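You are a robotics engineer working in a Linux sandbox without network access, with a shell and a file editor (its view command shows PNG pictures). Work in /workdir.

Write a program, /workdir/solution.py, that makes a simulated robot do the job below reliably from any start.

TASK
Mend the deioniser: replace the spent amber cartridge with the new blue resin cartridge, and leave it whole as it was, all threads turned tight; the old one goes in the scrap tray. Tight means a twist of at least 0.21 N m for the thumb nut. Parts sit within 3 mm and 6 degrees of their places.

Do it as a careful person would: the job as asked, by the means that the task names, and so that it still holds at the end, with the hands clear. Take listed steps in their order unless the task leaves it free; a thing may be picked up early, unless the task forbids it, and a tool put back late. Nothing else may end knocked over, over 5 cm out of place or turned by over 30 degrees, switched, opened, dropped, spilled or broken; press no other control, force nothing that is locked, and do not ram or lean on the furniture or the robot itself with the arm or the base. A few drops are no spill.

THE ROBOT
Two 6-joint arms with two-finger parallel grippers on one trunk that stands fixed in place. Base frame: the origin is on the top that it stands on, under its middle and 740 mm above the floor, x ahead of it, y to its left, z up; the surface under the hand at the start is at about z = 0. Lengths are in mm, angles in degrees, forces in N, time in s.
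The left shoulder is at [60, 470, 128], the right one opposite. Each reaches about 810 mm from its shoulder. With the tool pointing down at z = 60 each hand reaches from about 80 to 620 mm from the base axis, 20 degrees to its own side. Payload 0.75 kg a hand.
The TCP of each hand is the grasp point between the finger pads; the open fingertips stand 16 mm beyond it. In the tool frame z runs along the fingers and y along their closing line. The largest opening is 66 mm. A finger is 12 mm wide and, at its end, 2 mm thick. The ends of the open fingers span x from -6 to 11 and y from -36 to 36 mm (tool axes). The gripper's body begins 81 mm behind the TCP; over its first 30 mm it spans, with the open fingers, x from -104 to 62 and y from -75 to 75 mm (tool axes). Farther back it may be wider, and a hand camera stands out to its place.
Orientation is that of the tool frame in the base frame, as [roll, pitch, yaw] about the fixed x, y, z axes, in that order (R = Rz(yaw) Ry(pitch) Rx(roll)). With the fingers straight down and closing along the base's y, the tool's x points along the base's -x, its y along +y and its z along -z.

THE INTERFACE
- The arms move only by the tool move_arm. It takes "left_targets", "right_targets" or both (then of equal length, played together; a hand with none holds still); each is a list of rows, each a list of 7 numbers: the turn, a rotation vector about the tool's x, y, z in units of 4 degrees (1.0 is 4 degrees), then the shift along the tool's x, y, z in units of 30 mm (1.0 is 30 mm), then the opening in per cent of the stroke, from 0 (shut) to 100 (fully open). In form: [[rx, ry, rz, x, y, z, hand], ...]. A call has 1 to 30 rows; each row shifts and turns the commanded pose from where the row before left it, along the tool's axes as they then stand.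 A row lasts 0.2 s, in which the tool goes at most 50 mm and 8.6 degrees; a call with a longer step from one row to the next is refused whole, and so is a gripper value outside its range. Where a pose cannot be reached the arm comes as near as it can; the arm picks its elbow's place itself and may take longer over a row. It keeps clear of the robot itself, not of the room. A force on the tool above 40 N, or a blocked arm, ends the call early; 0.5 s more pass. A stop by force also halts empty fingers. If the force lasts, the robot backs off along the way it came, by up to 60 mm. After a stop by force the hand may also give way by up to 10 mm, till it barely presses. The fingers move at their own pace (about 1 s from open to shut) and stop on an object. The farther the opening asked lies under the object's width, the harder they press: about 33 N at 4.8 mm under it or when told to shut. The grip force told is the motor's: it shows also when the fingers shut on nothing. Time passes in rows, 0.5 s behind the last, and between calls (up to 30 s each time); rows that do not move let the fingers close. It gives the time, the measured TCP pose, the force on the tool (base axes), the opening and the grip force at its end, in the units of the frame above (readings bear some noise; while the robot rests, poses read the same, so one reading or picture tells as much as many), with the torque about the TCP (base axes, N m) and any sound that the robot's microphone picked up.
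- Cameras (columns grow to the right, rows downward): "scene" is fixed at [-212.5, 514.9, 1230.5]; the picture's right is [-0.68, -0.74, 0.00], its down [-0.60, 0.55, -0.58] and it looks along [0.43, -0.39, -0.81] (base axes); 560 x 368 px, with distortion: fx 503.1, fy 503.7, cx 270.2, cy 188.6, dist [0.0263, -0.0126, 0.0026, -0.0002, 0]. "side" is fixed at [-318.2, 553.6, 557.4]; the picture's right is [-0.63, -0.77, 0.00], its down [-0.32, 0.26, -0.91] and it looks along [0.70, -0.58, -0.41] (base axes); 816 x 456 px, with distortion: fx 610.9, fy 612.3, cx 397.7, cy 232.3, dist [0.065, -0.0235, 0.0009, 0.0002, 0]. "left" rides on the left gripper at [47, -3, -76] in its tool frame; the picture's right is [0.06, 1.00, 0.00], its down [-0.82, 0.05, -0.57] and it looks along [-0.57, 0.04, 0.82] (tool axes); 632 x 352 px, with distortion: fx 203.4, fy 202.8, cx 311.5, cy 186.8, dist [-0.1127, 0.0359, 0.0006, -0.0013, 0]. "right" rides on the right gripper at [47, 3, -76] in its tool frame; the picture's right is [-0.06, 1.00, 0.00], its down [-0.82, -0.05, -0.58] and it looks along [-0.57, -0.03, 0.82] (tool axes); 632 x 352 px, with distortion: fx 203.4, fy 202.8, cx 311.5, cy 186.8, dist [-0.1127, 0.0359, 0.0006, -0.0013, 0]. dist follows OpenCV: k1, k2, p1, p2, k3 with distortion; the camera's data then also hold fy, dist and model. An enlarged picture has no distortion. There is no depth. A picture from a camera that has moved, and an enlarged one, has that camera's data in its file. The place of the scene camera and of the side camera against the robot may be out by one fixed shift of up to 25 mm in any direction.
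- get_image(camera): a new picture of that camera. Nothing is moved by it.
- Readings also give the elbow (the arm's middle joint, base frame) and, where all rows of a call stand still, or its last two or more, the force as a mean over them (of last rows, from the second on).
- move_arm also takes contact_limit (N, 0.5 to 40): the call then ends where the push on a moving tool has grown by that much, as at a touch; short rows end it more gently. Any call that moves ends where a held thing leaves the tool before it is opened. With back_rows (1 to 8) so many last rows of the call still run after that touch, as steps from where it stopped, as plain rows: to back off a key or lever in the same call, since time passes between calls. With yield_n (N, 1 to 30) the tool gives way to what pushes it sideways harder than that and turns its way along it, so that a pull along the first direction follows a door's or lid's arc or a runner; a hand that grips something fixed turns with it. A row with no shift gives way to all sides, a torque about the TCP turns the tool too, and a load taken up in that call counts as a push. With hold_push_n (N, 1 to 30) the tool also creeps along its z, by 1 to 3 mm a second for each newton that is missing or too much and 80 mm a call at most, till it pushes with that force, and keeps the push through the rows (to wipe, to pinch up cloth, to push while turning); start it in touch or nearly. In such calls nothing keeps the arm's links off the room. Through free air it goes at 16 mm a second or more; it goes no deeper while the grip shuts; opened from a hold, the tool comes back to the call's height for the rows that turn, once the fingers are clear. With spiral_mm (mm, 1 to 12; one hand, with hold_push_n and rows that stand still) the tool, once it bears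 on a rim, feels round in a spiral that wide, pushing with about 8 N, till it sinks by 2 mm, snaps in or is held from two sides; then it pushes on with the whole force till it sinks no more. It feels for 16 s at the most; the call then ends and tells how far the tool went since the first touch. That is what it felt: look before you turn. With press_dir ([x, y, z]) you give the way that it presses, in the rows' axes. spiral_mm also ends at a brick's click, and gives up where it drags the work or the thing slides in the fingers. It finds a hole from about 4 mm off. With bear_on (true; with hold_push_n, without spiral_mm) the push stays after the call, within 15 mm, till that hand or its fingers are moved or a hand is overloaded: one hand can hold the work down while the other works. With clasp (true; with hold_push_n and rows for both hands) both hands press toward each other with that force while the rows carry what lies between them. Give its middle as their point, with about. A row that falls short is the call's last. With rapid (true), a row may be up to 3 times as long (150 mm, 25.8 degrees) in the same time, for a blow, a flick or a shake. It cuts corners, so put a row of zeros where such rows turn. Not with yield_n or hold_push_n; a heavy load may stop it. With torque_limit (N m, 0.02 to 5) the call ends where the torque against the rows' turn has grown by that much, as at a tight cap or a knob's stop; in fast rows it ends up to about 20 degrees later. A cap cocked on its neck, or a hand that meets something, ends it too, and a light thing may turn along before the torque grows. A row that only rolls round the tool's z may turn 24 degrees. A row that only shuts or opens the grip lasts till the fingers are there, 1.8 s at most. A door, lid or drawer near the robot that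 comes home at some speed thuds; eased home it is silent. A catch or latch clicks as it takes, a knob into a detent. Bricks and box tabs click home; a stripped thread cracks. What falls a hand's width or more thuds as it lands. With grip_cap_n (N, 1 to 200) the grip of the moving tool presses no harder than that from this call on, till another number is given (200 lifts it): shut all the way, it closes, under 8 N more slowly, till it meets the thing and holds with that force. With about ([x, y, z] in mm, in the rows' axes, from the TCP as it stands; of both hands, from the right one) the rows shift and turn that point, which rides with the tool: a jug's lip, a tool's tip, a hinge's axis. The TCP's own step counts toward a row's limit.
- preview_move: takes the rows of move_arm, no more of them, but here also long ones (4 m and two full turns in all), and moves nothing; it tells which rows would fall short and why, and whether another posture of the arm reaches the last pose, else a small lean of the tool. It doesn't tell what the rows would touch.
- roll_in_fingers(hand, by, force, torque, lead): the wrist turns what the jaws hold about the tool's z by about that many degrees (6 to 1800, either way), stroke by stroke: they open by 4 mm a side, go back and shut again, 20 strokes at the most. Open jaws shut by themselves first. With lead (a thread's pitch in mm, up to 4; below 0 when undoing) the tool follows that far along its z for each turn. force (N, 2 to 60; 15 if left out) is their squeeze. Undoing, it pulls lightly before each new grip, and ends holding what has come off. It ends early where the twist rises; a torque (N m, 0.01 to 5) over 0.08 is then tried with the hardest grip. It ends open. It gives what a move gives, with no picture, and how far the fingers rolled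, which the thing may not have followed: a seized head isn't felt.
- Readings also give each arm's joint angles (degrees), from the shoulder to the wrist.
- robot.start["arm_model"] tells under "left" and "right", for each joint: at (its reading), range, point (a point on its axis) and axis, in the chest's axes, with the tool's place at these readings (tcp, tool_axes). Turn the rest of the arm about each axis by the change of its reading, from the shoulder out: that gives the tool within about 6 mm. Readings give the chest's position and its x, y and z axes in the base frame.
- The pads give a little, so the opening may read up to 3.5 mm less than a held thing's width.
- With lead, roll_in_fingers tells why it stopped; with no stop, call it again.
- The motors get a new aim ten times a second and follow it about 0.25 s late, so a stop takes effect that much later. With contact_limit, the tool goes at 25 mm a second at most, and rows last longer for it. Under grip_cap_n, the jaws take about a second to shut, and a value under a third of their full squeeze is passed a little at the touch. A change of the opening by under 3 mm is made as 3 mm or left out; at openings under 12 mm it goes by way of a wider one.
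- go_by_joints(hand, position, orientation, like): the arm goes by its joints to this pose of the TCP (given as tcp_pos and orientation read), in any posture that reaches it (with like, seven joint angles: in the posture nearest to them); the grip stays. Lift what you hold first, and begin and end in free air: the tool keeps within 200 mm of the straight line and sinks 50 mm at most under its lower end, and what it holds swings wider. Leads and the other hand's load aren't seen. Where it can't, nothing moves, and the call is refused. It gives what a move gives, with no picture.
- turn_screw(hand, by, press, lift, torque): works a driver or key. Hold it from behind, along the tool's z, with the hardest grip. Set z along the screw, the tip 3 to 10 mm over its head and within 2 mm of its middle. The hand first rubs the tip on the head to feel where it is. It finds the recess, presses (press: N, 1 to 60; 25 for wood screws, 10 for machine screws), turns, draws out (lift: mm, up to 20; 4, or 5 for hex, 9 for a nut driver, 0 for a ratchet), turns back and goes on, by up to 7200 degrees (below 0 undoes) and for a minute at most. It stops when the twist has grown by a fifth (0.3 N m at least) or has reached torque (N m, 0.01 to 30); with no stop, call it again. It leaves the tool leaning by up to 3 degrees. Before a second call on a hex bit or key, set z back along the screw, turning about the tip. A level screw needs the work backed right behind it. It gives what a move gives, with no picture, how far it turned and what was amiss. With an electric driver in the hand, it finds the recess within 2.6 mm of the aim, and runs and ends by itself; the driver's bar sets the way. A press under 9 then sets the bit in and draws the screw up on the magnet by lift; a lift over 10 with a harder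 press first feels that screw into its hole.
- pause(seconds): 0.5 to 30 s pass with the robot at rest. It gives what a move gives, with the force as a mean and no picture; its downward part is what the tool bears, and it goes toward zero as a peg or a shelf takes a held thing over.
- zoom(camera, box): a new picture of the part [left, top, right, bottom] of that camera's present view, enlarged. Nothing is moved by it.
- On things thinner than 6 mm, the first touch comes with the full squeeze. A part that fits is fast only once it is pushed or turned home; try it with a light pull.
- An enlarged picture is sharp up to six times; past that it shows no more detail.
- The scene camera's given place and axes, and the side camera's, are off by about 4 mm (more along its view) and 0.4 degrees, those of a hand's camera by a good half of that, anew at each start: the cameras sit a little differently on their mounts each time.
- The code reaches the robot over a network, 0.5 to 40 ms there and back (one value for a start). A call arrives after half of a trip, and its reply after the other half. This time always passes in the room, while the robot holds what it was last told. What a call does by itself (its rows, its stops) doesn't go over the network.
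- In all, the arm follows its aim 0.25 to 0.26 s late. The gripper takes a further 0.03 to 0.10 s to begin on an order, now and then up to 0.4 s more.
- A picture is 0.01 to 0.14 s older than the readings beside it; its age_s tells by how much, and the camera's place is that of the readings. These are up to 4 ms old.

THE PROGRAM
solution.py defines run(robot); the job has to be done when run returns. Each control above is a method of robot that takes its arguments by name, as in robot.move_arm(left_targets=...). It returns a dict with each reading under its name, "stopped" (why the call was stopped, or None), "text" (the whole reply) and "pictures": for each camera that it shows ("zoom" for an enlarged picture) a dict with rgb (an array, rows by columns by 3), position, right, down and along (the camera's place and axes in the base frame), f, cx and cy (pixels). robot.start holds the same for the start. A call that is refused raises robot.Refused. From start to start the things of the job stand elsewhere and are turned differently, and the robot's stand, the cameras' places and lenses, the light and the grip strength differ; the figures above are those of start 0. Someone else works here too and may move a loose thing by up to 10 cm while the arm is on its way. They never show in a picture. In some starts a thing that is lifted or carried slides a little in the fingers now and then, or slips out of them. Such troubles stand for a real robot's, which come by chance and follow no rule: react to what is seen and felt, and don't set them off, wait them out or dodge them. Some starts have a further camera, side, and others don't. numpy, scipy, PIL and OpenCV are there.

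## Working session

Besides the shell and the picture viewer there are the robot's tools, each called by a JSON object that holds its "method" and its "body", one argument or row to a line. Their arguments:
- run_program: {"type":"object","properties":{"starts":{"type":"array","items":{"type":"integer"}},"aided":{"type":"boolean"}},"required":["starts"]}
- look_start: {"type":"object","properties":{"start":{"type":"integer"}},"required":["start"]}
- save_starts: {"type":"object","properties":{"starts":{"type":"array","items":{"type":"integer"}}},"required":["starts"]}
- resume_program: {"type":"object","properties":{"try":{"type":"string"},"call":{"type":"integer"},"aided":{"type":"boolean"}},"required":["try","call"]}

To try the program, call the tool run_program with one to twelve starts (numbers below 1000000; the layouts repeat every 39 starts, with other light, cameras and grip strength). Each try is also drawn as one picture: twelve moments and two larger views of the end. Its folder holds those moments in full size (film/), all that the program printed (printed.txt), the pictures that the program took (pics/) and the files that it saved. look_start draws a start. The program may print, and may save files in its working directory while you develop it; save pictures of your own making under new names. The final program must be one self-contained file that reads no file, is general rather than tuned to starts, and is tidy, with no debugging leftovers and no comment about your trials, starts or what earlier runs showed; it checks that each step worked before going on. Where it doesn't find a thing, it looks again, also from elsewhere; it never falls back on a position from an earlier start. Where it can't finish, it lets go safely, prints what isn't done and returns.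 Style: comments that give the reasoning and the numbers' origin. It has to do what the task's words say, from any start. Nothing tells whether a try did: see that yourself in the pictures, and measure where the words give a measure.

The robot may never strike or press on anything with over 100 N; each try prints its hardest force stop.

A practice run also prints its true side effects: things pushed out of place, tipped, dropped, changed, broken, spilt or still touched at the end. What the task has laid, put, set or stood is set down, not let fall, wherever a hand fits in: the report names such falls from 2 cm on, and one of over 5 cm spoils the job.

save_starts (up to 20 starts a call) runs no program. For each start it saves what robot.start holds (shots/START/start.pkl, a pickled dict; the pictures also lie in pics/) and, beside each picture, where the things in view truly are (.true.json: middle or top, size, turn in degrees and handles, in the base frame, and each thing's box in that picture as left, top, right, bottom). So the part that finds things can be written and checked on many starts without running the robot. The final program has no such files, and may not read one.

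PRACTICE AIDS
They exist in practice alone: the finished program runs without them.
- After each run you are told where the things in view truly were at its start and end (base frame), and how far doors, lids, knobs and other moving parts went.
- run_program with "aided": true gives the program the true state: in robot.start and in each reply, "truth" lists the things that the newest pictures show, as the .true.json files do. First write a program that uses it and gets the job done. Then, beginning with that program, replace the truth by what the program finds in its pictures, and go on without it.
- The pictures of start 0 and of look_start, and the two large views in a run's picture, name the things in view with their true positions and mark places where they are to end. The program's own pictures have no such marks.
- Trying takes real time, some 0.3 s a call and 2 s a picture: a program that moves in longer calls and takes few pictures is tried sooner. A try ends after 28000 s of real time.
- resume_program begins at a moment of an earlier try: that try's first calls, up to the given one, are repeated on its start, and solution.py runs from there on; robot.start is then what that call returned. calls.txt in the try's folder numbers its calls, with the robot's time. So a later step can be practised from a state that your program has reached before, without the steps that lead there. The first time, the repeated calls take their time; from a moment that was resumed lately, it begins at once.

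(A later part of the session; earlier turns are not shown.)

```bash
cd /workdir; cat src/e_job.py
```

```text
# ---------------------------------------------------------------- handling

# How each part is handled. above: the TCP's height over its underside, so that the fingertips hold its
# widest band and stay off what it stands on. along: where it lies along the tool's x; the pads' tips are
# centred at 3.7, but a nut has to be on the roll axis. way: how far it goes down its rod or spigot, or
# into its cup. aim: about half of the play that it has there.
Grip = namedtuple('Grip', 'above along width opening force way aim')
GRIPS = {'nut': Grip(21.5, 0, 30, 52, 20, 11, .6), 'sleeve': Grip(20.3, 3.5, 19.6, 38, 15, 21, .7),
         'seal': Grip(19, 3.7, 27, 36, 18, 14, .4), 'head': Grip(21, 2, 41.6, 62, 40, 37, .6),
         'amber': Grip(62, 2, 40, 56, 25, 10, .8), 'blue': Grip(62, 2, 40, 60, 25, 10, .8)}
# What a part touches in the deioniser; the fingers cannot keep away from these.
NEIGHBOURS = {'nut': ('sleeve 1', 'sleeve 2', 'head'), 'sleeve': ('head', 'base'), 'seal': ('amber', 'blue'),
              'head': ('amber', 'blue', 'seal'), 'amber': (), 'blue': ('base',)}
# The tilts at which a fallen part can come to rest and look different.
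TILTS = {'nut': (0, 90, 180), 'sleeve': (0, 90), 'amber': (0, 90), 'blue': (0, 90)}
# A part is tipped by a quarter turn from this lean of the hand to 90 degrees less. At both, the lowest
# corner of the gripper's body is about as high as the TCP.
TIPPING = 52


def grip_of(name):
    return GRIPS[kind(name)]


def usual_hold(name, lean=0):
    return inv(hand_pose([0, 0, grip_of(name).above], 0, lean) @ at(-grip_of(name).along, 0))


def by_faces(hold):
    """Whether a part's axis lies along the closing line."""
    return abs(hold[1, 2]) > .7


def slant(hold):
    """The hand's lean at which a part in that hold is upright."""
    return np.degrees(np.arctan2(-hold[0, 2], -hold[2, 2]))


def tool_poses(name, T, hold):
    """The hand's poses that have a part at T with that hold, over the turns that leave a standing part alike."""
    turns = [0] if abs(T[2, 2]) < .7 else [0, 180] if name == 'head' else range(0, 360, 15)
    return [T @ at(0, 0, 0, turn) @ inv(hold) for turn in turns]


def pinches(name, T, leans, turns):
    """Hand poses on the thickest piece of a part that lies anyhow, with the fingertips 2 mm or more off the ground."""
    _, centre, half, _ = max(shape(name), key=lambda solid: solid[2].prod())
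    yaw = heading(T) if abs(T[2, 2]) > .7 else np.degrees(np.arctan2(-T[1, 2], -T[0, 2]))
    poses = []
    for lean, turn in itertools.product(leans, turns):
        P = hand_pose(apply(T, centre), yaw + turn, lean) @ at(-3.7, 0, -12 if half[0] < 19 else -4)
        poses.append(raised(P, max(0, 2 + extent(name, T)[0] - tips(P))))
    return poses


def grasps(name, T, lean):
    """The grasps that give the usual hold on an upright part, or else those from which it can be tipped towards upright."""
    if T[2, 2] > .7:
        return tool_poses(name, T, usual_hold(name, lean))
    return pinches(name, T, [TIPPING], range(0, 360, 30) if T[2, 2] < -.7 else [0])


def other_grasps(name, T):
    """Grasps that will do to get a part out of a corner; a thin one on its rim can be taken by its faces too."""
    if name == 'head' or abs(T[2, 2]) < .7:
        return pinches(name, T, (0, 15, -15, 30, -30), range(0, 360, 90 if kind(name) in ('nut', 'sleeve') else 180))
    return pinches(name, T, (0, 15, -15, 30, -30), range(0, 360, 30))


class Handler(Bench):
    """Picking parts up and setting them down."""

    def room(self, name, T, lift, ignore=()):
        """The clearance, up to 25, of the open hand at T on a part; far below 0 if it cannot get there and lift."""
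        if not (self.reaches(T) and self.reaches(raised(T, lift))):
            return -np.inf
        return min(self.clearance(T, grip_of(name).opening, (name, *ignore)), 25)

    def choose(self, name, poses, lift, roll=None, ignore=()):
        """Of the poses, the one nearest to roll; without it, the one with most room and little leaning and rolling."""
        now = self.posture(self.arm.true())[6]

        def merit(T):
            room, posture = self.room(name, T, lift, ignore), self.posture(T)
            if roll is not None and room > -np.inf:
                return -abs(posture[6] - roll)
            return room - 15 * norm(posture[3:6]) - abs(posture[6] - now) / 100
        T = max(poses, key=merit)
        if merit(T) == -np.inf:
            raise Trouble(f'the {name} is out of reach')
        return T

    # -- keeping track

    def note(self, name, T):
        if name in self.mounted:
            self.mounted[name] = inv(self.arm.device()) @ T
        else:
            self.loose[name] = T

    def locate(self, name, views=None):
        """Look at a part from where the hand is and note its place; False if it is not about where it was."""
        T = self.pose(name)
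        views = views or self.arm.look(None if name == 'tray' else middle(name, T))
        if name in self.loose:
            around = [at(x, y) @ T for x, y in itertools.product((0, -11, 11), repeat=2) if x or y]
            T = self.examine(name, views, [5, 5, .5], [.3, .3, 4], farther=around)
        else:  # it can be off its place by its play alone
            T = self.examine(name, views, [1, 1, .3], [.2, .2, .5], (4, 2, 2)) if self.sight(views) else None
        if T is not None:
            self.note(name, levelled(T))
        return T is not None

    def perched(self, name, views=None):
        """Look whether a part is on its rod or spigot or in its cup, at whatever height, and note where."""
        views = views or self.arm.look(middle(name, self.arm.device() @ HOME[name]))
        self.mounted[name] = HOME[name]
        if not self.sight(views):
            return False
        higher = [raised(self.pose(name), dz) for dz in range(6, grip_of(name).way, 6)]
        T = self.examine(name, views, [1, 1, 3], [2, 2, 1], farther=higher)
        if T is not None:
            self.note(name, T)
        return T is not None

    def seek_base(self):
        """Find the deioniser again. The picture is wide enough for all of it if it lies across."""
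        arm = self.arm
        for side in (90, -90, 45):
            self.travel(self.viewpoint(apply(arm.device(), [0, 0, 100]), 160, heading(arm.device()) + side))
            views = arm.look()
            if self.sight(views) or self.regain(views):
                return
        raise Trouble('the deioniser was not found again')

    def seek(self, name):
        """A part is not where it was: look on its place if it was there, then around, then all over the table."""
        self.missing = name
        self.look_for(name)
        self.missing = None

    def look_for(self, name):
        arm, before = self.arm, self.pose(name)
        centre = before[:3, 3] * [1, 1, 0]
        if name in self.mounted:
            self.seek_base()
            for side in (90, -90):
                self.travel(self.viewpoint(middle(name, self.pose(name)), 70, heading(arm.device()) + side))
                if self.perched(name):
                    return
            del self.mounted[name]
        self.loose[name] = before = at(*centre, heading(before))
        # It may lie on the table, on the base or on the head.
        levels = (0,) if name in ('tray', 'head') else (0, 22, 113)
        rests = [raised(laid(name, pitch(tilt)), level) for tilt in TILTS.get(kind(name), [0]) for level in levels]
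        around = [self.viewpoint(centre, 230, arm.bearing(centre) + turn) for turn in (0, 120, -120)]
        refuted = []
        for standpoint in around + [hand_pose([x, y, 300], yaw, lean) for x, y, yaw, lean in SURVEY[0] + SURVEY[1]]:
            self.travel(standpoint)
            for T in self.search(name, arm.look(), Floor.CENTRE, Floor.RADIUS, rests):
                place = middle(name, T)
                if self.floor.room(place) > -50 and all(norm(place - other) > 30 for other in refuted):
                    self.loose[name] = T
                    if name == 'tray' or self.identify(name, rests):
                        if name == 'head' and self.pose(name)[:3, 0] @ before[:3, 0] < 0:  # its ends look alike
                            self.loose[name] = self.pose(name) @ at(0, 0, 0, 180)
                        return
                    self.loose[name] = before
                    refuted.append(place)
                    break
        raise Trouble(f'the {name} was not found again')

    def identify(self, name, rests):
        """Look from near by whether a part is where a far look suggests, and how it lies."""
        arm, place = self.arm, middle(name, self.pose(name))
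        try:
            self.travel(self.viewpoint(place, 160 if name == 'head' else 90 + height(name) / 2, arm.bearing(place)))
        except Trouble:
            return False
        views = arm.look(None if name == 'head' else place)[-1:]
        found = self.search(name, views, place[:2], 60, rests, .62)
        if found:
            self.loose[name] = found[0]
        return bool(found)

    # -- taking

    def approach(self, name, lean=0, roll=None):
        """Bring the open fingers down beside a part."""
        arm, grip = self.arm, grip_of(name)
        for _ in range(5):
            before = self.pose(name)
            low, top = extent(name, before)
            top = min(top, low + SHOULDER_OF_CARTRIDGE) + 4  # the fingers come down from 4 mm over its full width
            poses, ignore = grasps(name, before, lean), NEIGHBOURS[kind(name)] * (name in self.mounted)
            lift = top - tips(poses[0]) + 6
            if name == 'head':  # the wrist must be able to put it back the same way round
                poses = [T for T in poses if self.reaches(raised(arm.device() @ HOME[name] @ inv(before) @ T, 55))] or poses
            if (lean or name in self.loose) and max(self.room(name, T, lift, ignore) for T in poses) < 6:
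                poses += other_grasps(name, before)
            grasp = self.choose(name, poses, lift, roll, ignore)
            if self.room(name, grasp, lift, ignore) < -1:
                raise Trouble(f'there is no room for the hand at the {name}')
            depth = top - tips(grasp)
            over = raised(grasp @ at(0, 0, -25), depth)
            over = raised(over, min(0, arm.headroom(over)))
            self.travel(over)
            arm.grip(grip.opening)
            if not self.locate(name):
                self.seek(name)
                continue
            grasp = levelled(self.pose(name)) @ inv(levelled(before)) @ grasp
            start = arm.above(grasp, depth)
            arm.glide(start)
            arm.settle(start, PADS, .8 if kind(name) in ('nut', 'seal') else 1.3, 1.5, 6)
            way = arm.true()[2, 3] - grasp[2, 3]
            if arm.plunge(way, way - 1.5, 4) > way - 2.5:
                arm.relax()
                return
            arm.glide(over)
        raise Trouble(f'the fingers do not get round the {name}')

    def holding(self, name):
        width = height(name) if by_faces(inv(self.arm.true()) @ self.pose(name)) else grip_of(name).width
        return abs(self.arm.width - width + 1) < 3  # the pads give about 1 mm

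    def close_on(self, name, force):
        self.arm.grip(0, force)
        self.arm.relax()
        if not self.holding(name):
            raise Trouble(f'the {name} is not between the fingers')

    def take(self, name, hold):
        """Note a part as held, where the shut fingers must have it."""
        self.held, self.hold = name, at(0, -middle(name, hold)[1]) @ hold
        self.mounted.pop(name, None)
        self.loose.pop(name, None)

    def lift(self, name, lean):
        arm, grip = self.arm, grip_of(name)
        self.approach(name, lean)
        # A seal that no spigot keeps round is squashed by 0.35 mm per N.
        self.close_on(name, 2 if name == 'seal' and self.pose(name)[2, 3] < 40 else grip.force)
        way = grip.way + 10 if name in self.mounted else 20
        self.take(name, inv(arm.true()) @ self.pose(name))
        # One picture cannot tell a shift across from a shift down. Now the height is known, so it shows the first.
        T = self.examine(name, arm.look(middle(name, self.pose(name)), name == 'head'), [1.5, .4, .3], [.5, .5, 1], (5, 3, 2, 2))
        if T is not None:
            self.hold = inv(arm.true()) @ T
        arm.glide(raised(arm.true(), way), 4, free=False)
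        self.check_hold()

    def pick(self, name, lean=0):
        """Get the usual hold on a part. One that lies askew or in a corner goes by way of free table."""
        for _ in range(6):
            if self.held != name:
                self.lift(name, lean)
            if abs(slant(self.hold) - lean) < (6 if name == 'seal' else 10) and not by_faces(self.hold):
                return
            self.park(lean)
        raise Trouble(f'the {name} does not come upright')

    def check_hold(self, views=None):
        """See how far the part has slid and swung between the fingers; False if the pictures do not tell."""
        name, T = self.held, self.pose(self.held)
        if not self.holding(name):
            raise Trouble(f'the {name} slipped out')
        views = views or self.arm.look(middle(name, T), name == 'head')
        slid = [raised(T, -dz) for dz in (4, 8, 12, 17, 22, 28, -5) if dz < height(name)]
        T = self.examine(name, views, [.15, .3, 3], [.7, 1.5, 1], farther=slid)
        if T is None:
            T = self.examine(name, views, [2, .4, 3], [.7, 8, 1], farther=slid)
        if T is not None:
            self.hold = inv(self.arm.true()) @ T
        return T is not None

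    # -- setting down

    def let_go(self, name):
        arm = self.arm
        arm.relax()
        arm.grip(grip_of(name).opening)
        self.held = None
        arm.glide(raised(arm.true(), min(min(height(name), 40) + 20, arm.headroom(arm.true()))), 8)

    def spot(self, name, hold, lean=0, keep=()):
        """A pose on free table, as upright as the hold allows, at which a part can be left and taken again.

        It is near the part's home and the middle of the arm's reach, and clear of the parts keep.
        """
        arm, others = self.arm, self.parts(self.held) + list(keep)
        leans = [0] if by_faces(hold) else wrap(slant(hold) + np.array([0, 90, -90, 180]))
        down = next(a for a in leans if TIPPING - 100 < a < TIPPING + 8)
        rest = laid(name, hand_pose([0, 0, 0], 0, down) @ hold)
        cells = self.floor.grid[::3, ::3].reshape(-1, 3)
        cells = cells[(abs(arm.radius(cells) - 345) < 140) & (self.floor.room(cells) > 16)]
        ends = [(x, 0, 8) for x in np.linspace(-95, 95, 7)] if name == 'head' else [(0, 0, 8)]
        # A short way counts for most; then comes room from the table's clutter, into which a part could roll.
        merit = (np.minimum(self.floor.room(cells), 120) / 8 - abs(arm.radius(cells) - 320) / 15
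                 - norm(cells - (arm.device() @ HOME[name])[:3, 3] * [1, 1, 0], axis=1) / 8)
        rated = []
        for yaw in range(0, 180, 15 if name == 'head' else 180):
            points = cells[:, None] + apply(at(0, 0, 0, yaw), ends)
            room = np.minimum(self.floor.room(points), distance(points, others) - 15).min(1)
            rated += [(min(r, 45) + m, at(*p, yaw)) for r, m, p in zip(room, merit, cells) if r > (30 if height(name) > 40 else 16)]
        best, most = None, 6
        for _, place in sorted(rated, key=lambda item: -item[0])[::len(rated) // 120 + 1]:
            for turn in range(0, 360, 180 if name == 'head' else 45):
                T = place @ at(0, 0, 0, turn) @ rest
                room = self.room(name, T @ inv(hold), 20)
                if room > most:
                    again = max(self.room(name, P, 40) for P in grasps(name, T, lean)[::1 if name == 'head' else 3])
                    # Tipping is a gain even if the part has to be moved once more before the next one.
                    room = min(room, max(again, 6 + room / 10) if down < TIPPING - 85 else again)
                if room > 18:
                    return T
                if room > most:
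                    best, most = T, room
        if best is None:
            raise Trouble(f'there is no free place for the {name}')
        return best

    def set_down(self, T, lift=20):
        """Set the held part down at T."""
        arm, name = self.arm, self.held
        goal = self.choose(name, tool_poses(name, T, self.hold), lift)
        self.travel(raised(goal, lift))
        sure = self.check_hold()
        goal = raised(goal, extent(name, T)[0] - extent(name, goal @ self.hold)[0])
        if sure:
            arm.glide(arm.above(goal, 8))
        arm.plunge(arm.true()[2, 3] - goal[2, 3] + 6, 7, 4)
        self.loose[name] = at(*middle(name, self.pose(name))[:2], extent(name, T)[0]) @ laid(name, self.pose(name))
        self.let_go(name)

    def park(self, lean=0):
        """Set the held part on free table; the small ones leave room for the head."""
        keep = []
        if 'head' in self.mounted and 'amber' in self.mounted:
            keep.append((shape('head'), self.spot('head', usual_hold('head'))))
        self.set_down(self.spot(self.held, self.hold, lean, keep))
```

```bash
cd /workdir; cat src/f_job.py
```

```text
# ---------------------------------------------------------------- the job

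# Where to aim, try after try, if a part seems to land on a rim: in tool axes, as multiples of the part's
# aim. The second is meant to miss; it shows how high the rim is, better than the arm's calibration does.
MISSES = [(0, 0), (0, 6), (0, 0), (2, 0), (-2, 0), (0, 2), (0, -2), (2, 2), (-2, -2), (2, -2), (-2, 2)]
LEAD = 1.25  # the pitch of the M8 rods
NUT_FREE = HOME['nut 1'][2, 3] + 6 * LEAD  # a nut has six turns of thread; here it only rests on its rod
SWEEP = 135  # a stroke rolls the wrist from this reading to its opposite
TIGHT = .29  # the 0.21 N m asked for, and three times the noise of a reading
STIFFNESS = .011  # the most that a seated nut's twist grows per degree


class Job(Handler):

    def __init__(self, robot):
        super().__init__(robot)
        self.idle = []  # torque readings while a nut runs freely: the wrist's own friction

    # -- fitting

    def home(self, name):
        return self.pose('blue') @ at(0, 0, SHOULDER_OF_CARTRIDGE) if name == 'seal' else self.arm.device() @ HOME[name]

    def astray(self, name, T):
        """How far a pose is beside a part's place, seen from above."""
        return norm(gap(T, self.home(name))[:2])

    def fit_over(self, name, roll=None):
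        """Bring the held part over its place and a few mm onto or into it."""
        arm, grip = self.arm, grip_of(name)
        nut = kind(name) == 'nut'
        depth = ROD_TOP - NUT_FREE if nut else 7

        def goal(roll):
            poses = tool_poses(name, raised(self.home(name), grip.way - depth), self.hold)[:1 if name == 'head' else None]
            return self.choose(name, poses, depth + 18, roll, NEIGHBOURS[kind(name)])
        highest = -np.inf
        for miss in MISSES:
            over = raised(goal(roll), depth + 16)
            roll = self.posture(over)[6]
            # The part hides its own place, so the look is taken from a little to the side.
            aside = [at(0, 55), at(0, -55)] if name == 'head' else [at(4 if name == 'seal' else -12, 0)]
            self.travel(next((over @ P for P in aside if self.reaches(over @ P) and self.clearance(over @ P, arm.width) > 12), over))
            views = arm.look(self.pose(name)[:3, 3])
            if not self.check_hold(views) or name == 'seal' and abs(slant(self.hold)) > 6:  # it swings if it meets the rim
                raise Trouble(f'the {name} is not held as it was')
            if name == 'seal' and not self.locate('blue', views):
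                self.seek('blue')
                continue
            if name != 'seal' and not self.sight(views):
                self.seek_base()
                continue
            T = goal(roll) @ at(*np.multiply(miss, grip.aim))
            start = arm.above(raised(T, depth - 1.5), 6.5)  # the plunge is an arc; it has to be true just past the chamfers
            yaw = .3 if name == 'head' else 5  # 0.3 degrees is 0.5 mm at a rod
            arm.glide(start)
            if not arm.settle(start, self.hold[:3, 3], grip.aim, yaw, 8):
                arm.settle(start, self.hold[:3, 3], 1.6 * grip.aim, 1.6 * yaw, 8)
            way = arm.true()[2, 3] - T[2, 3]
            sunk = arm.plunge(way + 2 * nut, 4, 4) > way - depth / 2 or arm.true()[2, 3] < highest - .6 * depth
            if sunk and self.astray(name, self.pose(name)) < 3.5:  # it can also slide down beside the rim
                return
            highest = max(highest, arm.true()[2, 3])
            arm.glide(raised(arm.true(), 12), 4)
        raise Trouble(f'the {name} does not go onto its place')

    def press_home(self, name):
        """Lower the held part till it bears; tells how far above its place that is."""
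        arm, z = self.arm, self.home(name)[2, 3]
        if self.pose(name)[2, 3] > z + 6:
            arm.glide(raised(arm.true(), z + 4 - self.pose(name)[2, 3]), 3, free=False)
        arm.plunge(self.pose(name)[2, 3] - z + 4, 3, 5)
        return self.pose(name)[2, 3] - z

    def seated(self, name, views=None):
        """Look whether a part is in its place: within 2.5 mm and 4 degrees, a little less than is allowed."""
        if not self.perched(name, views):
            return False
        off = gap(self.pose(name), self.home(name))
        return norm(off[:3]) < 2.5 and norm(off[3:]) < np.radians(4)

    def put_on(self, name):
        self.pick(name)
        for _ in range(3):
            self.fit_over(name)
            if self.press_home(name) < 3.5:
                break
            self.arm.glide(raised(self.arm.true(), self.home(name)[2, 3] + grip_of(name).way + 8 - self.pose(name)[2, 3]), 4, free=False)
        else:
            raise Trouble(f'the {name} sticks above its place')
        self.mounted[name] = HOME[name]
        self.let_go(name)
        if not self.seated(name):
            raise Trouble(f'the {name} is not in its place')

    def sealed(self):
        """Look whether the seal lies round the blue cartridge's spigot. It need not be right down: the head does that."""
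        self.seal_rides, self.loose['seal'] = False, self.home('seal')
        views = self.arm.look(self.home('seal')[:3, 3])
        T = self.examine('seal', views, [2, 2, 4], [5, 5, 1]) if self.locate('blue', views) else None
        if T is not None and self.astray('seal', T) < 3.5:
            self.seal_rides = True
            del self.loose['seal']
        return self.seal_rides

    def move_seal(self):
        if self.seal_rides and self.sealed():
            return
        self.pick('seal')
        self.fit_over('seal')
        if self.press_home('seal') > 3.5:
            raise Trouble('the seal is cocked on the spigot')
        self.let_go('seal')
        if not self.sealed():
            raise Trouble('the seal is not on the blue cartridge')

    # -- the old cartridge

    def in_tray(self):
        """The place on the tray's floor that is nearest to the shoulder and 10 mm clear of the walls."""
        T = self.pose('tray')
        return T @ at(*np.clip(apply(inv(T), self.arm.shoulder)[:2], [-12, -37], [12, 37]), 4)

    def scrap(self):
        arm = self.arm
        if not self.held:
            self.seek('tray')
        place = self.in_tray()[:3, 3]
        T = at(*place, arm.bearing(place))
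        # A far tray is reached by leaning the hand, with 85 mm to spare for clearing its wall.
        lean = next((lean for lean in range(0, 35, 5) if arm.headroom(T @ inv(usual_hold('amber', lean))) > 85), 35)
        self.pick('amber', lean)
        for _ in range(3):
            self.travel(raised(self.choose('amber', tool_poses('amber', self.in_tray(), self.hold), 40), 40))
            if self.locate('tray'):
                break
            self.seek('tray')
        self.set_down(self.in_tray(), 40)
        if not self.locate('amber') or (abs(apply(inv(self.pose('tray')), self.pose('amber')[:3, 3])[:2]) > [30, 55]).any():
            raise Trouble('the amber cartridge is not in the tray')

    # -- the nuts

    def turn(self, name, degrees, **options):
        """Turn the gripped nut clockwise and follow its thread; tells why that was stopped, if it was."""
        arm, before = self.arm, self.arm.q[5]
        stopped = arm.roll(degrees, LEAD * degrees / 360, **options)
        self.mounted[name] = raised(self.mounted[name], LEAD * (arm.q[5] - before) / (2 * np.pi))
        return stopped

    def stroke(self, name, degrees, force, **options):
        """Grip and turn in two halves; easing off between them keeps the hand from dragging the deioniser."""
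        self.close_on(name, force)
        for _ in range(2):
            stopped = self.turn(name, degrees / 2, **options)
            if stopped:
                return False
            self.idle.append(abs(self.arm.torque))
            self.arm.relax()
        return True

    def wind_back(self, name, degrees):
        """Open, roll the wrist back to that reading, and follow the nut up or down.

        Each stroke leaves the soft wrist a little askew, so the hand is also set straight over the rod again.
        """
        arm = self.arm
        arm.grip(GRIPS['nut'].opening)
        arm.roll(np.degrees(arm.q[5]) - degrees)
        arm.settle(hand_pose(self.pose(name)[:3, 3] + [0, 0, GRIPS['nut'].above], heading(arm.true())), PADS, 2.5, 10, 3, 1.5)

    def unscrew(self, name):
        arm = self.arm
        self.approach(name, roll=-SWEEP)
        for count in range(14):  # eight strokes, unless the fingers slip
            self.stroke(name, np.degrees(arm.q[5]) - SWEEP, GRIPS['nut'].force if count else 200)
            if self.mounted[name][2, 3] > NUT_FREE + .5:
                self.mounted[name][2, 3] = NUT_FREE
                hold = inv(arm.true()) @ self.pose(name)
                if arm.plunge(-6, 3, 8) > 4.5:
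                    break
                arm.relax()
            self.wind_back(name, -SWEEP)
        else:
            raise Trouble(f'the {name} does not come off')
        self.take(name, hold)
        arm.cov = arm.loosened(1.5, .7)
        arm.glide(raised(arm.true(), 12))
        self.check_hold()

    def take_off(self, name):
        if name in self.mounted and kind(name) == 'nut':
            self.unscrew(name)
        self.pick(name)
        self.park()

    def run_down(self, name):
        """Screw a nut on as far as it was. It is not tightened yet: one nut alone would tip the head."""
        arm = self.arm
        if name in self.mounted:  # an attempt that failed may have left it askew on the thread
            self.unscrew(name)
        self.pick(name)
        self.fit_over(name, SWEEP)
        self.held, self.mounted[name] = None, raised(HOME[name], 6 * LEAD)
        for count in itertools.count():
            left = (self.mounted[name][2, 3] - HOME[name][2, 3]) / LEAD * 360 - 20  # the last 20 degrees are the tightening
            sweep = np.degrees(arm.q[5]) + SWEEP
            runs = self.stroke(name, min(left, sweep), GRIPS['nut'].force, torque_limit=.15)
            if count == 0 and self.astray(name, arm.true() @ self.hold) > 4 and arm.plunge(-6, 3, 8) > 4.5:
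                self.take(name, self.hold)
                raise Trouble(f'the {name} has walked off its rod')
            if not runs or left < sweep + 10:
                break
            self.wind_back(name, SWEEP)
        self.let_go(name)
        arm.cov = arm.loosened(1.5, .7)
        if not self.seated(name):
            raise Trouble(f'the {name} is not screwed down')

    def tighten(self, name):
        """Turn a nut in ever smaller steps till two readings running show it tight; tells how far that was."""
        arm, friction, turned = self.arm, np.median(self.idle), 0
        for _ in range(5):
            self.approach(name, roll=SWEEP)
            self.close_on(name, 200)
            start, twists = arm.true()[:2, 3], [0, TIGHT - .06]
            # Slipping fingers creep off the nut sideways; then, and at the end of the roll, the grip is taken anew.
            while min(twists[-2:]) < TIGHT - .02 and twists[-1] < TIGHT + .07 and np.degrees(arm.q[5]) > -SWEEP \
                    and norm(arm.true()[:2, 3] - start) < 2.5 and self.holding(name):
                step = np.clip((TIGHT - twists[-1]) / STIFFNESS, 4, 15)
                self.turn(name, step)
                turned += step
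                twists.append(arm.torque - friction)
            self.let_go(name)
            if min(twists[-2:]) >= TIGHT - .02 or twists[-1] >= TIGHT + .07:
                return turned
        raise Trouble(f'the {name} does not get tight')

    def tighten_both(self):
        """Tighten the nuts in turn, till one is found still tight after the other was done."""
        self.tighten('nut 2')
        for name in ('nut 1', 'nut 2') * 2:
            if self.tighten(name) < 25:
                return
        raise Trouble('the nuts do not stay tight')

    # -- all of it

    def inspect(self):
        """Look at the deioniser from both sides, and leave the hand high above it."""
        arm, wrong = self.arm, [name for name in self.mounted if kind(name) in ('blue', 'head', 'nut')]
        for side in (90, -90, 45, -135):
            self.travel(self.viewpoint(apply(arm.device(), [0, 0, 100]), 130, heading(arm.device()) + side))
            views = arm.look()
            wrong = [name for name in wrong if not self.seated(name, views)]
            if not wrong:
                return
        raise Trouble('not seen in place: ' + ', '.join(wrong))

    def steps(self):
        return ([('find the things', self.survey)]
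                + [(f'take off the {name}', self.take_off, name) for name in ('nut 1', 'nut 2', 'sleeve 1', 'sleeve 2', 'head')]
                + [('move the seal to the blue cartridge', self.move_seal), ('stand the amber cartridge in the tray', self.scrap)]
                + [('put in the blue cartridge', self.put_on, 'blue'), ('make sure of its seal', self.move_seal)]
                + [(f'put on the {name}', self.put_on, name) for name in ('head', 'sleeve 1', 'sleeve 2')]
                + [(f'screw on the {name}', self.run_down, name) for name in ('nut 1', 'nut 2')]
                + [('tighten the nuts', self.tighten_both), ('check the deioniser', self.inspect)])

    def attempt(self, text, step, *args):
        """Do a step, up to six times; each step takes up its work where it finds it."""
        for count in range(6):
            try:
                if count:
                    self.recover(count > 1)
                step(*args)
                return True
            except (Trouble, self.arm.robot.Refused) as trouble:
                print(f'Trying to {text}: {trouble}.')
        return False

    def recover(self, afresh):
        """Get the hand free after a failure. Look for a lost part; set a held one down, if it is to be taken afresh."""
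        arm, name = self.arm, self.held
        arm.relax()
        if name:
            arm.grip(0)  # the fingers take a moment to close on the gap that a part has left
        lost = name and not self.holding(name)
        if lost:
            T, self.held = self.pose(name), None
            if norm(gap(T, arm.device() @ HOME[name])[:2]) < 25:
                self.mounted[name] = HOME[name]
            else:
                self.loose[name] = at(*T[:2, 3], 0, heading(T))
        if not self.held:
            arm.grip(max(min(66, arm.width + 18), 36))
        arm.glide(raised(arm.true(), min(45, arm.headroom(arm.true()))), 5, free=False)
        if lost and name == 'seal' and self.astray(name, T) < 25 and self.sealed():
            return
        if lost or self.missing:
            self.seek(name if lost else self.missing)
        elif name and afresh:
            self.park()

    def withdraw(self):
        """Give up: leave a held part on free table, or else on what is below it, and take the hand clear."""
        arm, self.missing = self.arm, None
        self.attempt('set down what is held', lambda: self.held and self.park())
        if self.held:
            while arm.plunge(20, 3, 5) > 19:
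                pass
            self.let_go(self.held)
        arm.grip(max(arm.width, GRIPS['nut'].opening))
        arm.glide(raised(arm.true(), min(60, arm.headroom(arm.true()))))


def run(robot):
    job = Job(robot)
    steps = job.steps()
    while steps and job.attempt(*steps[0]):
        steps.pop(0)
    if steps:
        print('Not done: ' + '; '.join(text for text, *_ in steps) + '.')
        job.attempt('let go', job.withdraw)
    else:
        print('The deioniser is mended.')
```

```bash
cd /workdir; cat dev/h.py; cat dev/lv.sh; cat dev/ed.py; cat dev/t7.py | head -40; cat dev/t9.py
```

```text
import re,pickle,time,traceback,json,os
np.set_printoptions(precision=1,suppress=True,linewidth=200)
CFG=json.load(open('/workdir/dev/cfg.json'))
K6=np.array([1,1,1,57.3,57.3,57.3])
class Tap:
    def __init__(s,robot,n=0): s.robot=robot; s.n=n; s.start=robot.start; s.Refused=robot.Refused; s.last=robot.start
    def __getattr__(s,n):
        def f(**k):
            s.n+=1; r=getattr(s.robot,n)(**k); s.last=r
            ex=[l for l in r['text'].split('\n') if n=='move_arm' and re.search('sound|hear|click|thud|crack|left the|short',l,re.I)]
            watch(r)
            if r.get('stopped') or ex: log('!!',r.get('stopped'),ex)
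            return r
        return f
SEEN={}
def watch(r):
    for t in r.get('truth',[]):
        if t['name'] in ('deioniser base','blue resin cartridge','spent tray','deioniser head','spent amber cartridge'):
            p=np.array(t.get('centre',t.get('top'))); o=SEEN.get(t['name']); SEEN[t['name']]=p
            if o is not None and norm(p-o)>(2.5 if 'base' in t['name'] else 12) and norm(p[:2]-ST['job'].arm.read[:2,3])>(0 if 'base' in t['name'] else 45) and (ST['job'].held or '-')[:4] not in t['name']: log('## MOVED',t['name'],o,p,t['yaw'],t.get('tilt'))
LOG=open('log.txt','w'); ST={}
def log(*a):
    print('[%d]'%ST['tap'].n,*a,file=LOG); LOG.flush()
def wrap_m(cls,name,after):
    f=getattr(cls,name)
    def g(self,*a,**k):
        n=ST['tap'].n; r=f(self,*a,**k); after(self,r,ST['tap'].n-n,*a,**k); return r
    setattr(cls,name,g)
def draw(view,parts,others=[]):
    im=np.clip(view.image@inv(OPPONENT).T*view.grey,0,255).astype(np.uint8)[...,::-1].copy()
    P,*rest=part_edges(view,parts,others)
    if len(P):
        n,o,w=match(view,P,*rest,round(2*view.zoom))
        for p,k,x in zip(view.project(P),w,o): cv2.circle(im,tuple(np.round(p*8).astype(int).tolist()),8,(0,255,0) if k>0 and abs(x)<1.1*view.zoom else (0,0,255),-1,cv2.LINE_AA,3)
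    return cv2.resize(im,(632,352))
_fp=fit_parts
def fit_parts(views,parts,others,*a):
    f=_fp(views,parts,others,*a); ST['fit']=(f,views,parts,others); ST.setdefault('fits',[]).append(ST['fit']); return f
def fitinfo(tag):
    f,views,parts,others=ST['fit']; name='f%04d_%s.jpg'%(ST['tap'].n,tag.replace(' ',''))
    if CFG.get('draw',1) or f.score<.6: cv2.imwrite(name,np.hstack([draw(v,[(a,f.motion@b) for a,b in parts],others) for v in views]))
    return '%s %s sc %.2f/%d'%(tag,f.step*K6,f.score,f.count)
_sight=Bench.sight
def sight_(self,*a):
    ST['fits']=[]; D=self.arm.device(); r=_sight(self,*a); fs=ST['fits']
    ST['fit']=next((f for f in fs if f[0].estimate[0] is self.arm.state),fs[0])
    log('  ',fitinfo('sight'),r,'' if len(fs)==1 else 'first %.2f/%d moved %s'%(fs[0][0].score,fs[0][0].count,(gap(self.arm.device(),D)*K6)[[0,1,5]])); return r
Bench.sight=sight_
_ex=Bench.examine
def ex_(s,name,*a,**k):
    ST['fits']=[]; T0=s.pose(name); r=_ex(s,name,*a,**k); fs=ST['fits']
    ST['fit']=max(fs,key=lambda f:f[0].score*f[0].count) if r is None else min(fs,key=lambda f:norm(f[0].motion@f[2][0][1]-r))
    log('  ',fitinfo('ex '+name),'' if len(fs)==1 else 'of %d first %.2f total %s'%(len(fs),fs[0][0].score,None if r is None else gap(r,T0)[:3])); return r
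Bench.examine=ex_
wrap_m(Bench,'search',lambda s,r,n,name,*a,**k: log('  search',name,[(T[:2,3],round(heading(T))) for T in r[:2]]))
TN={'nut':'thumb nut','sleeve':'pressure','seal':'cartridge seal','head':'deioniser head','amber':'amber','blue':'blue','tray':'tray'}
def truth(name,near=None):
    c=[np.array(t.get('centre',t.get('top')),float) for t in ST['tap'].last.get('truth',[]) if name in t['name']]
    return None if not c else c[0] if near is None else min(c,key=lambda p:norm(p-near))
def terr(name):
    j=ST['job']; p=middle(name,j.pose(name)); t=truth(TN[kind(name)],p)
    return '' if t is None else 'terr %s'%(j.arm.true()[:3,:3].T@(p-t))
def settled(s,r,n,T,point,*a,**k): log('   settle',r,n,apply(T,point)-apply(s.true(),point),(gap(T,s.true())*K6)[3:],terr(ST['job'].held) if ST['job'].held else '')
wrap_m(Arm,'settle',settled)
wrap_m(Arm,'plunge',lambda s,r,n,d,*a,**k: log('   plunge %.1f of %.1f n%d Fz %.1f z %.1f'%(r,d,n,s.push,s.true()[2,3])))
def sent(s,r,n,aims,*a,**k):
    if CFG.get('q')==2 and ST['job'].held: j=ST['job']; log('      send dev',apply(inv(s.device()),j.pose(j.held)[:3,3]),'F',np.array(s.reply['left_wrist_force']),'%.1f'%s.push,'lag',np.degrees(aims[-1]-s.q-s.sag(s.q)).round(2).tolist(),'q',np.degrees(s.q).round(2).tolist())
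wrap_m(Arm,'send',sent)
def dev(s): return apply(inv(s.device()),s.true()[:3,3])
wrap_m(Arm,'grip',lambda s,r,n,o,f=None: log('   grip',o,f,'w',s.width,s.reply['left_gripper_force'],'dev',dev(s)) if o==0 else None)
wrap_m(Arm,'roll',lambda s,r,n,d,*a,**k: log('   roll %d q7 %.1f M %.2f F %s dev %s'%(d,np.degrees(s.q[5]),s.torque,np.array(s.reply['left_wrist_force']),dev(s)),r or '',np.degrees(s.q[:5]).round(2).tolist() if CFG.get('q') else '') if s.opening==0 or CFG.get('q') else None)
wrap_m(Bench,'travel',lambda s,r,n,T: log(' travel',T[:3,3],'roll %d r %d err'%(s.posture(T)[6],s.arm.radius(T[:3,3])),gap(T,s.arm.true())*K6))
wrap_m(Job,'seated',lambda s,r,n,name,*a: log('  seated',name,r,(gap(s.mounted[name],HOME[name])*K6)))
wrap_m(Job,'seek',lambda s,r,n,name: log('  SOUGHT',name,s.pose(name)[:3,3],name in s.mounted))
wrap_m(Job,'press_home',lambda s,r,n,name: log('  press_home %.1f'%r))
wrap_m(Job,'tighten',lambda s,r,n,name: log('  tighten',name,r,'friction %.3f'%np.median(s.idle)))
wrap_m(Job,'check_hold',lambda s,r,n,*a: log('  hold',s.held,s.hold[:3,3],s.hold[:2,2]*57.3,r))
_follow=Arm.follow
def follow_(s,path,free=True):
    j=ST['job']; d=CFG.get('drop')
    if d and j.held==d[0][0] and ST.get('step',0)>=d[0][1] and len(path)>d[0][2]+2 and norm(gap(path[-1],path[0])[:3])>70:
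        k=d.pop(0)[2]; q=s.q; aims=[]
        for T in path[:k+2]: q=s.aim(T,q); aims.append(s.chain(q+s.sag(q))[0])
        poses=[]
        for T in aims:
            last=poses[-1] if poses else s.command; st=gap(T,last); n=int(max(norm(st[:3])/48,np.degrees(norm(st[3:]))/8.4))+1
            poses+=[nudge(last,st*(i+1)/n) for i in range(n)]
        s.play(poses,[0]*(len(poses)-3)+[min(66,s.width+12)]*3); s.grip(0); log('DROPPED at',j.pose(j.held)[:3,3]); raise Trouble('dropped on purpose')
    return _follow(s,path,free)
Arm.follow=follow_
def tr(*names):
    r=ST['tap'].get_image(camera='scene'); log('TRUTH',*['%s %s y%d t%s|'%(t['name'][:9],np.array(t.get('centre',t.get('top'))),t['yaw'],t.get('tilt')) for t in r.get('truth',[]) if any(n in t['name'] for n in names)])
def peek(P,rad=60,cams=('scene','side')):
    robot=ST['tap']
    for cam in cams:
        if cam not in ST['cams']: continue
        v=View(robot.get_image(camera=cam)['pictures'][cam]); c=v.project(np.array(P)); k=rad*v.f[0]/norm(P-v.pose[:3,3])
        try: robot.zoom(camera=cam,box=[int(max(0,c[0]-k)),int(max(0,c[1]-k*.6)),int(min(v.size[0],c[0]+k)),int(min(v.size[1],c[1]+k*.6))])
        except robot.Refused: pass
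def save(job,i):
    r=job.arm.robot; job.arm.robot=None; rep=job.arm.reply; job.arm.reply={k:v for k,v in rep.items() if k!='pictures'}
    pickle.dump((r.n,i,ST['cams'],job.__dict__|{'arm':job.arm.__dict__|{'whole':None,'w':job.arm.whole.__dict__|{'image':None,'free':None}},'floor':job.floor and job.floor.__dict__}),open('step%02d.pkl'%i,'wb')); job.arm.robot=r
def load(robot,f):
    n,i,ST['cams'],d=pickle.load(open(f,'rb')); ST['tap']=Tap(robot,n); job=Job.__new__(Job); job.__dict__={'seal_rides':False,'idle':[],'missing':None}|d; d=job.__dict__
    a=Arm.__new__(Arm); a.__dict__=d['arm']; a.robot=ST['tap']; job.arm=a
    if 'w' in a.__dict__: a.whole=View.__new__(View); a.whole.__dict__=a.w
    if d['floor']: fl=Floor.__new__(Floor); fl.__dict__=d['floor']; job.floor=fl
    return job,i
def dump(job):
    ST['dumps']=ST.get('dumps',0)+1; save(job,100+ST['dumps']); tr('')
def run(robot):
    t0=time.time(); c0=time.process_time()
    if CFG.get('resume'): job,first=load(robot,'/workdir/runs/'+CFG['resume'])
    else: ST['tap']=Tap(robot); ST['cams']=list(robot.start['pictures']); job,first=Job(ST['tap']),0
    ST['job']=job
    try:
        for i,(text,f,*a) in list(enumerate(job.steps()))[first:CFG.get('last',99)]:
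            log('== STEP',i,f.__name__,*a); ST['step']=i
            def g(*a):
                try: f(*a)
                except Exception: log('XX',traceback.format_exc()[-900:]); dump(job); raise
            if not job.attempt(text,g,*a): print('FAILED',text); break
            save(job,i+1); print('%d@%d'%(i+1,ST['tap'].n),end=' ')
        if 'extra' in globals(): extra(job)
    except Exception: log(traceback.format_exc()); print(traceback.format_exc()[-500:])
    print('real %.0f s cpu %.0f'%(time.time()-t0,time.process_time()-c0))
#!/bin/bash
# lv.sh run from to [exclude-regex]
awk -v a=$2 -v b=$3 '{n=substr($1,2)+0; if ($1 ~ /^\[/) on=(n>=a && n<=b); if(on) print}' /workdir/runs/$1/log.txt | sed 's/  */ /g; s/\[ /[/g; s/ \]/]/g; s/-0\. /0 /g; s/\. / /g; s/\.\]/]/g' | grep -Ev "${4:-^$}" | cut -c1-170
def sub(f,*pairs):
    f='/workdir/src/'+f if '/' not in f else f
    s=open(f).read()
    for a,b in pairs:
        assert s.count(a)==1,(f,a,s.count(a))
        s=s.replace(a,b)
    open(f,'w').write(s)
def between(f,a,b,new):
    f='/workdir/src/'+f if '/' not in f else f
    s=open(f).read(); i=s.index(a); j=s.index(b,i+1) if b else len(s)
    open(f,'w').write(s[:i]+new+s[j:])
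import pickle,sys,glob,time,numpy as np
sys.path.insert(0,'/workdir/dev'); from sol import *
np.set_printoptions(precision=0,suppress=True,linewidth=200)
def load(f):
    n,i,c,d=pickle.load(open(f,'rb')); j=Job.__new__(Job); j.__dict__=d; a=Arm.__new__(Arm); a.__dict__=d['arm']; j.arm=a
    fl=Floor.__new__(Floor); fl.__dict__=d['floor']; j.floor=fl; return j
if __name__=='__main__':
  seen=set()
  for f in sorted(glob.glob('/workdir/runs/0[3-9]*/step01.pkl'))[::-1]:
    s=f.split('start')[1].split('/')[0]
    if s in seen or int(f.split("/")[3][:3])<35: continue
    seen.add(s); j=load(f); out=[]; t=time.time()
    try:
        for name in ('nut 1','nut 2','sleeve 1','sleeve 2','head'):
            r0=max(j.room(name,T,30,NEIGHBOURS[kind(name)]) for T in grasps(name,j.pose(name),0))
            j.take(name,usual_hold(name))
            keep=[(shape('head'),j.spot('head',usual_hold('head')))] if 'head' in j.mounted else []
            T=j.spot(name,j.hold,0,keep); j.held=None; j.loose[name]=T; out.append('%.0f'%r0)
        out.append('|')
        out+=['%.0f'%max(j.room(n,T,30,NEIGHBOURS[kind(n)]*(n in j.mounted)) for T in grasps(n,j.pose(n),0)) for n in list(j.loose)+['seal','amber'] if n!='tray']
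        out.append('| tip')
        for name in ('blue','nut 1'):
            P=j.pose(name)
            for tilt in (90,180)[:1+(name!='blue')]:
                T=laid(name,pitch(tilt))
                for G in (other_grasps(name,T)[0],grasps(name,T,0)[0]):
                    j.take(name,inv(G)@T)
                    try: S=j.spot(name,j.hold); out.append('%.0f/%d'%(min(j.room(name,S@inv(j.hold),20),max(j.room(name,Q,40) for Q in grasps(name,S,0))),np.degrees(np.arccos(S[2,2].clip(-1,1)))+.5))
                    except Trouble: out.append('NONE')
            j.held=None; j.loose[name]=P
    except Trouble as e: out.append(str(e))
    print(s,*out,'%.0fs'%(time.time()-t))
from t7 import *
import json
j=load('/workdir/runs/044_start72/step01.pkl'); arm=j.arm
v=View.__new__(View); v.__dict__=arm.w; v.free=np.ones(v.size[::-1],np.uint8); v.pose=v.local; v.hide_fingers(40)
xs=np.arange(800,-200,-4.); ys=np.arange(850,-350,-4.)
G=np.stack(np.meshgrid(xs,ys,[8],indexing='ij'),-1)[:,:,0]
def cov(s):
    T=hand_pose([s[0],s[1],300],s[2],s[3]); v.pose=T@v.local; e=v.pose[:3,3]
    return v.sees(v.project(G),8)&(norm((G-e)[...,:2],axis=-1)<.9*e[2]), j.reaches(T)
want=(arm.radius(G)<620)&(arm.radius(G)>115)&(G[...,0]>-90)&(G[...,0]<650)&(G[...,1]<660)
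c=sum(cov(s)[0]*1 for s in SURVEY[0]); ims=[]
def show(c):
    im=np.zeros(c.shape+(3,),np.uint8); im[want]=(0,0,200); im[c>0]=150; im[c>1]=230; im[(G[...,0]%100==0)|(G[...,1]%100==2)]//=2; ims.append(cv2.resize(im,None,fx=2,fy=2))
show(c); c1=c+sum(cov(s)[0]*1 for s in SURVEY[1]); show(c1); print([cov(s)[1] for s in SURVEY[1]])
C={}
for x,y,yaw,lean in itertools.product(range(0,560,60),range(20,700,60),range(-180,180,30),(0,15,30)):
    T=hand_pose([x,y,300],yaw,lean)
    if j.reaches(T) and arm.headroom(T)>10 and arm.radius(T[:3,3])>190 and abs(j.posture(T)[6])<130 and x<=420: C[x,y,yaw,lean]=cov((x,y,yaw,lean))[0][::3,::3]
for k in range(6):
    s=max(C,key=lambda s:(C[s]*want[::3,::3]*np.array([1,.25,.05])[np.minimum(c,2)[::3,::3]]).sum()); c=c+cov(s)[0]; print(s,(want&(c==0)).sum()/want.sum())
show(c)
cv2.imwrite('/workdir/v/g.png',np.hstack(ims))
```

```bash
cd /workdir; ls runs | tail -8; dev/lv.sh 046_start72 214 290 "settle|plunge" | head -70; ls runs/046_start72 | head -40
```

```text
042_start25
043_start25
044_start64
044_start69
044_start72
044_start77
045_start69
046_start72
[214] == STEP 3 take_off sleeve 1
[215] travel [318.4 264.3 170.2] roll 127 r 330 err [2.3 3.4 -1.4 0.3 0.2 1.2]
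[218] sight [0.7 -0.8 0 0 0.2 -1.1] sc 0.85/266 True 
[218] ex sleeve 1 [0.6 -0.2 0 0 0 -0] sc 0.99/131 
[225] grip 0 15 w 18.9 12.4 dev [-102.5 0.8 132.5]
[227] ex sleeve 1 [0.1 0.3 0 0 0 -0] sc 0.89/90 
[229] ex sleeve 1 [0 0 0.7 -0.4 0 -0] sc 0.86/108 
[229] hold sleeve 1 [2.4 0 18.7] [-0.6 -0.1] True
[230] !! None ['heard: thud']
[231] grip 0 None w 0.6 0.0 dev [-152.8 -9.8 127.2]
[231] DROPPED at [311 310.5 108.5]
[231] XX le "solution.py", line 1388, in park
 self.set_down(self.spot(self.held, self.hold, lean, keep))
 ~~~~~~~~~~~~~^^^^^^^^^^^^^^^^^^^^^^^^^^^^^^^^^^^^^^^^^^^^^
 File "solution.py", line 1374, in set_down
 self.travel(raised(goal, lift))
 ~~~~~~~~~~~^^^^^^^^^^^^^^^^^^^^
 File "solution.py", line 1744, in g
 n=ST['tap'].n; r=f(self,*a,**k); after(self,r,ST['tap'].n-n,*a,**k); return r
 ~^^^^^^^^^^^^^
 File "solution.py", line 1045, in travel
 arm.follow(path)
 ~~~~~~~~~~^^^^^^
 File "solution.py", line 1805, in follow_
 s.play(poses,[0]*(len(poses)-3)+[min(66,s.width+12)]*3); s.grip(0); log('DROPPED at',j.pose(j.held)[:3,3]); raise Trouble('dropped on purpose')
 ^^^^^^^^^^^^^^^^^^^^^^^^^^^^^^^^^^^
<run_path>.Trouble: dropped on purpose

[232] TRUTH deioniser [312 161 67] y-92 t0| carbon ca [315 219 64] y-92 t0| blue resi [211 44 42] y-170 t0| fine filt [310 103 64] y-92 t0| deioniser [312 161 105] y-92 t
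[234] grip 0 None w 0.6 0.0 dev [-152.8 -9.8 127.2]
[237] travel [259 343.6 222] roll 0 r 235 err [-0.3 -0.7 1.6 0 0 0.1]
[238] search sleeve 1 [(array([434.7, 160.5]), 150), (array([424.7, 155.7]), 91)]
[239] travel [397.8 160.8 101.7] roll 42 r 458 err [-0.1 0.8 -4 0.1 0.1 -0.4]
[241] search sleeve 1 [(array([472.5, 195.4]), -92), (array([471.2, 185.7]), 92)]
[241] SOUGHT sleeve 1 [472.5 195.4 9.8] False
[241] XX Traceback (most recent call last):
 File "solution.py", line 1837, in g
 try: f(*a)
 ~^^^^
 File "solution.py", line 1584, in take_off
 self.pick(name)
 ~~~~~~~~~^^^^^^
 File "solution.py", line 1304, in pick
 self.lift(name, lean)
 ~~~~~~~~~^^^^^^^^^^^^
 File "solution.py", line 1288, in lift
 self.approach(name, lean)
 ~~~~~~~~~~~~~^^^^^^^^^^^^
 File "solution.py", line 1250, in approach
 raise Trouble(f'there is no room for the hand at the {name}')
<run_path>.Trouble: there is no room for the hand at the sleeve 1

[242] TRUTH deioniser [312 161 67] y-92 t0| carbon ca [315 219 64] y-92 t0| blue resi [211 44 42] y-170 t0| fine filt [310 103 64] y-92 t0| deioniser [312 161 105] y-92 t
[245] XX Traceback (most recent call last):
 File "solution.py", line 1837, in g
 try: f(*a)
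 ~^^^^
 File "solution.py", line 1584, in take_off
 self.pick(name)
 ~~~~~~~~~^^^^^^
 File "solution.py", line 1304, in pick
 self.lift(name, lean)
 ~~~~~~~~~^^^^^^^^^^^^
 File "solution.py", line 1288, in lift
 self.approach(name, lean)
 ~~~~~~~~~~~~~^^^^^^^^^^^^
 File "solution.py", line 1250, in approach
 raise Trouble(f'there is no room for the hand at the {name}')
<run_path>.Trouble: there is no room for the hand at the sleeve 1

calls.txt
film
film.png
log.txt
pics
printed.txt
solution.py
step101.pkl
step102.pkl
step103.pkl
step104.pkl
step105.pkl
step106.pkl
```

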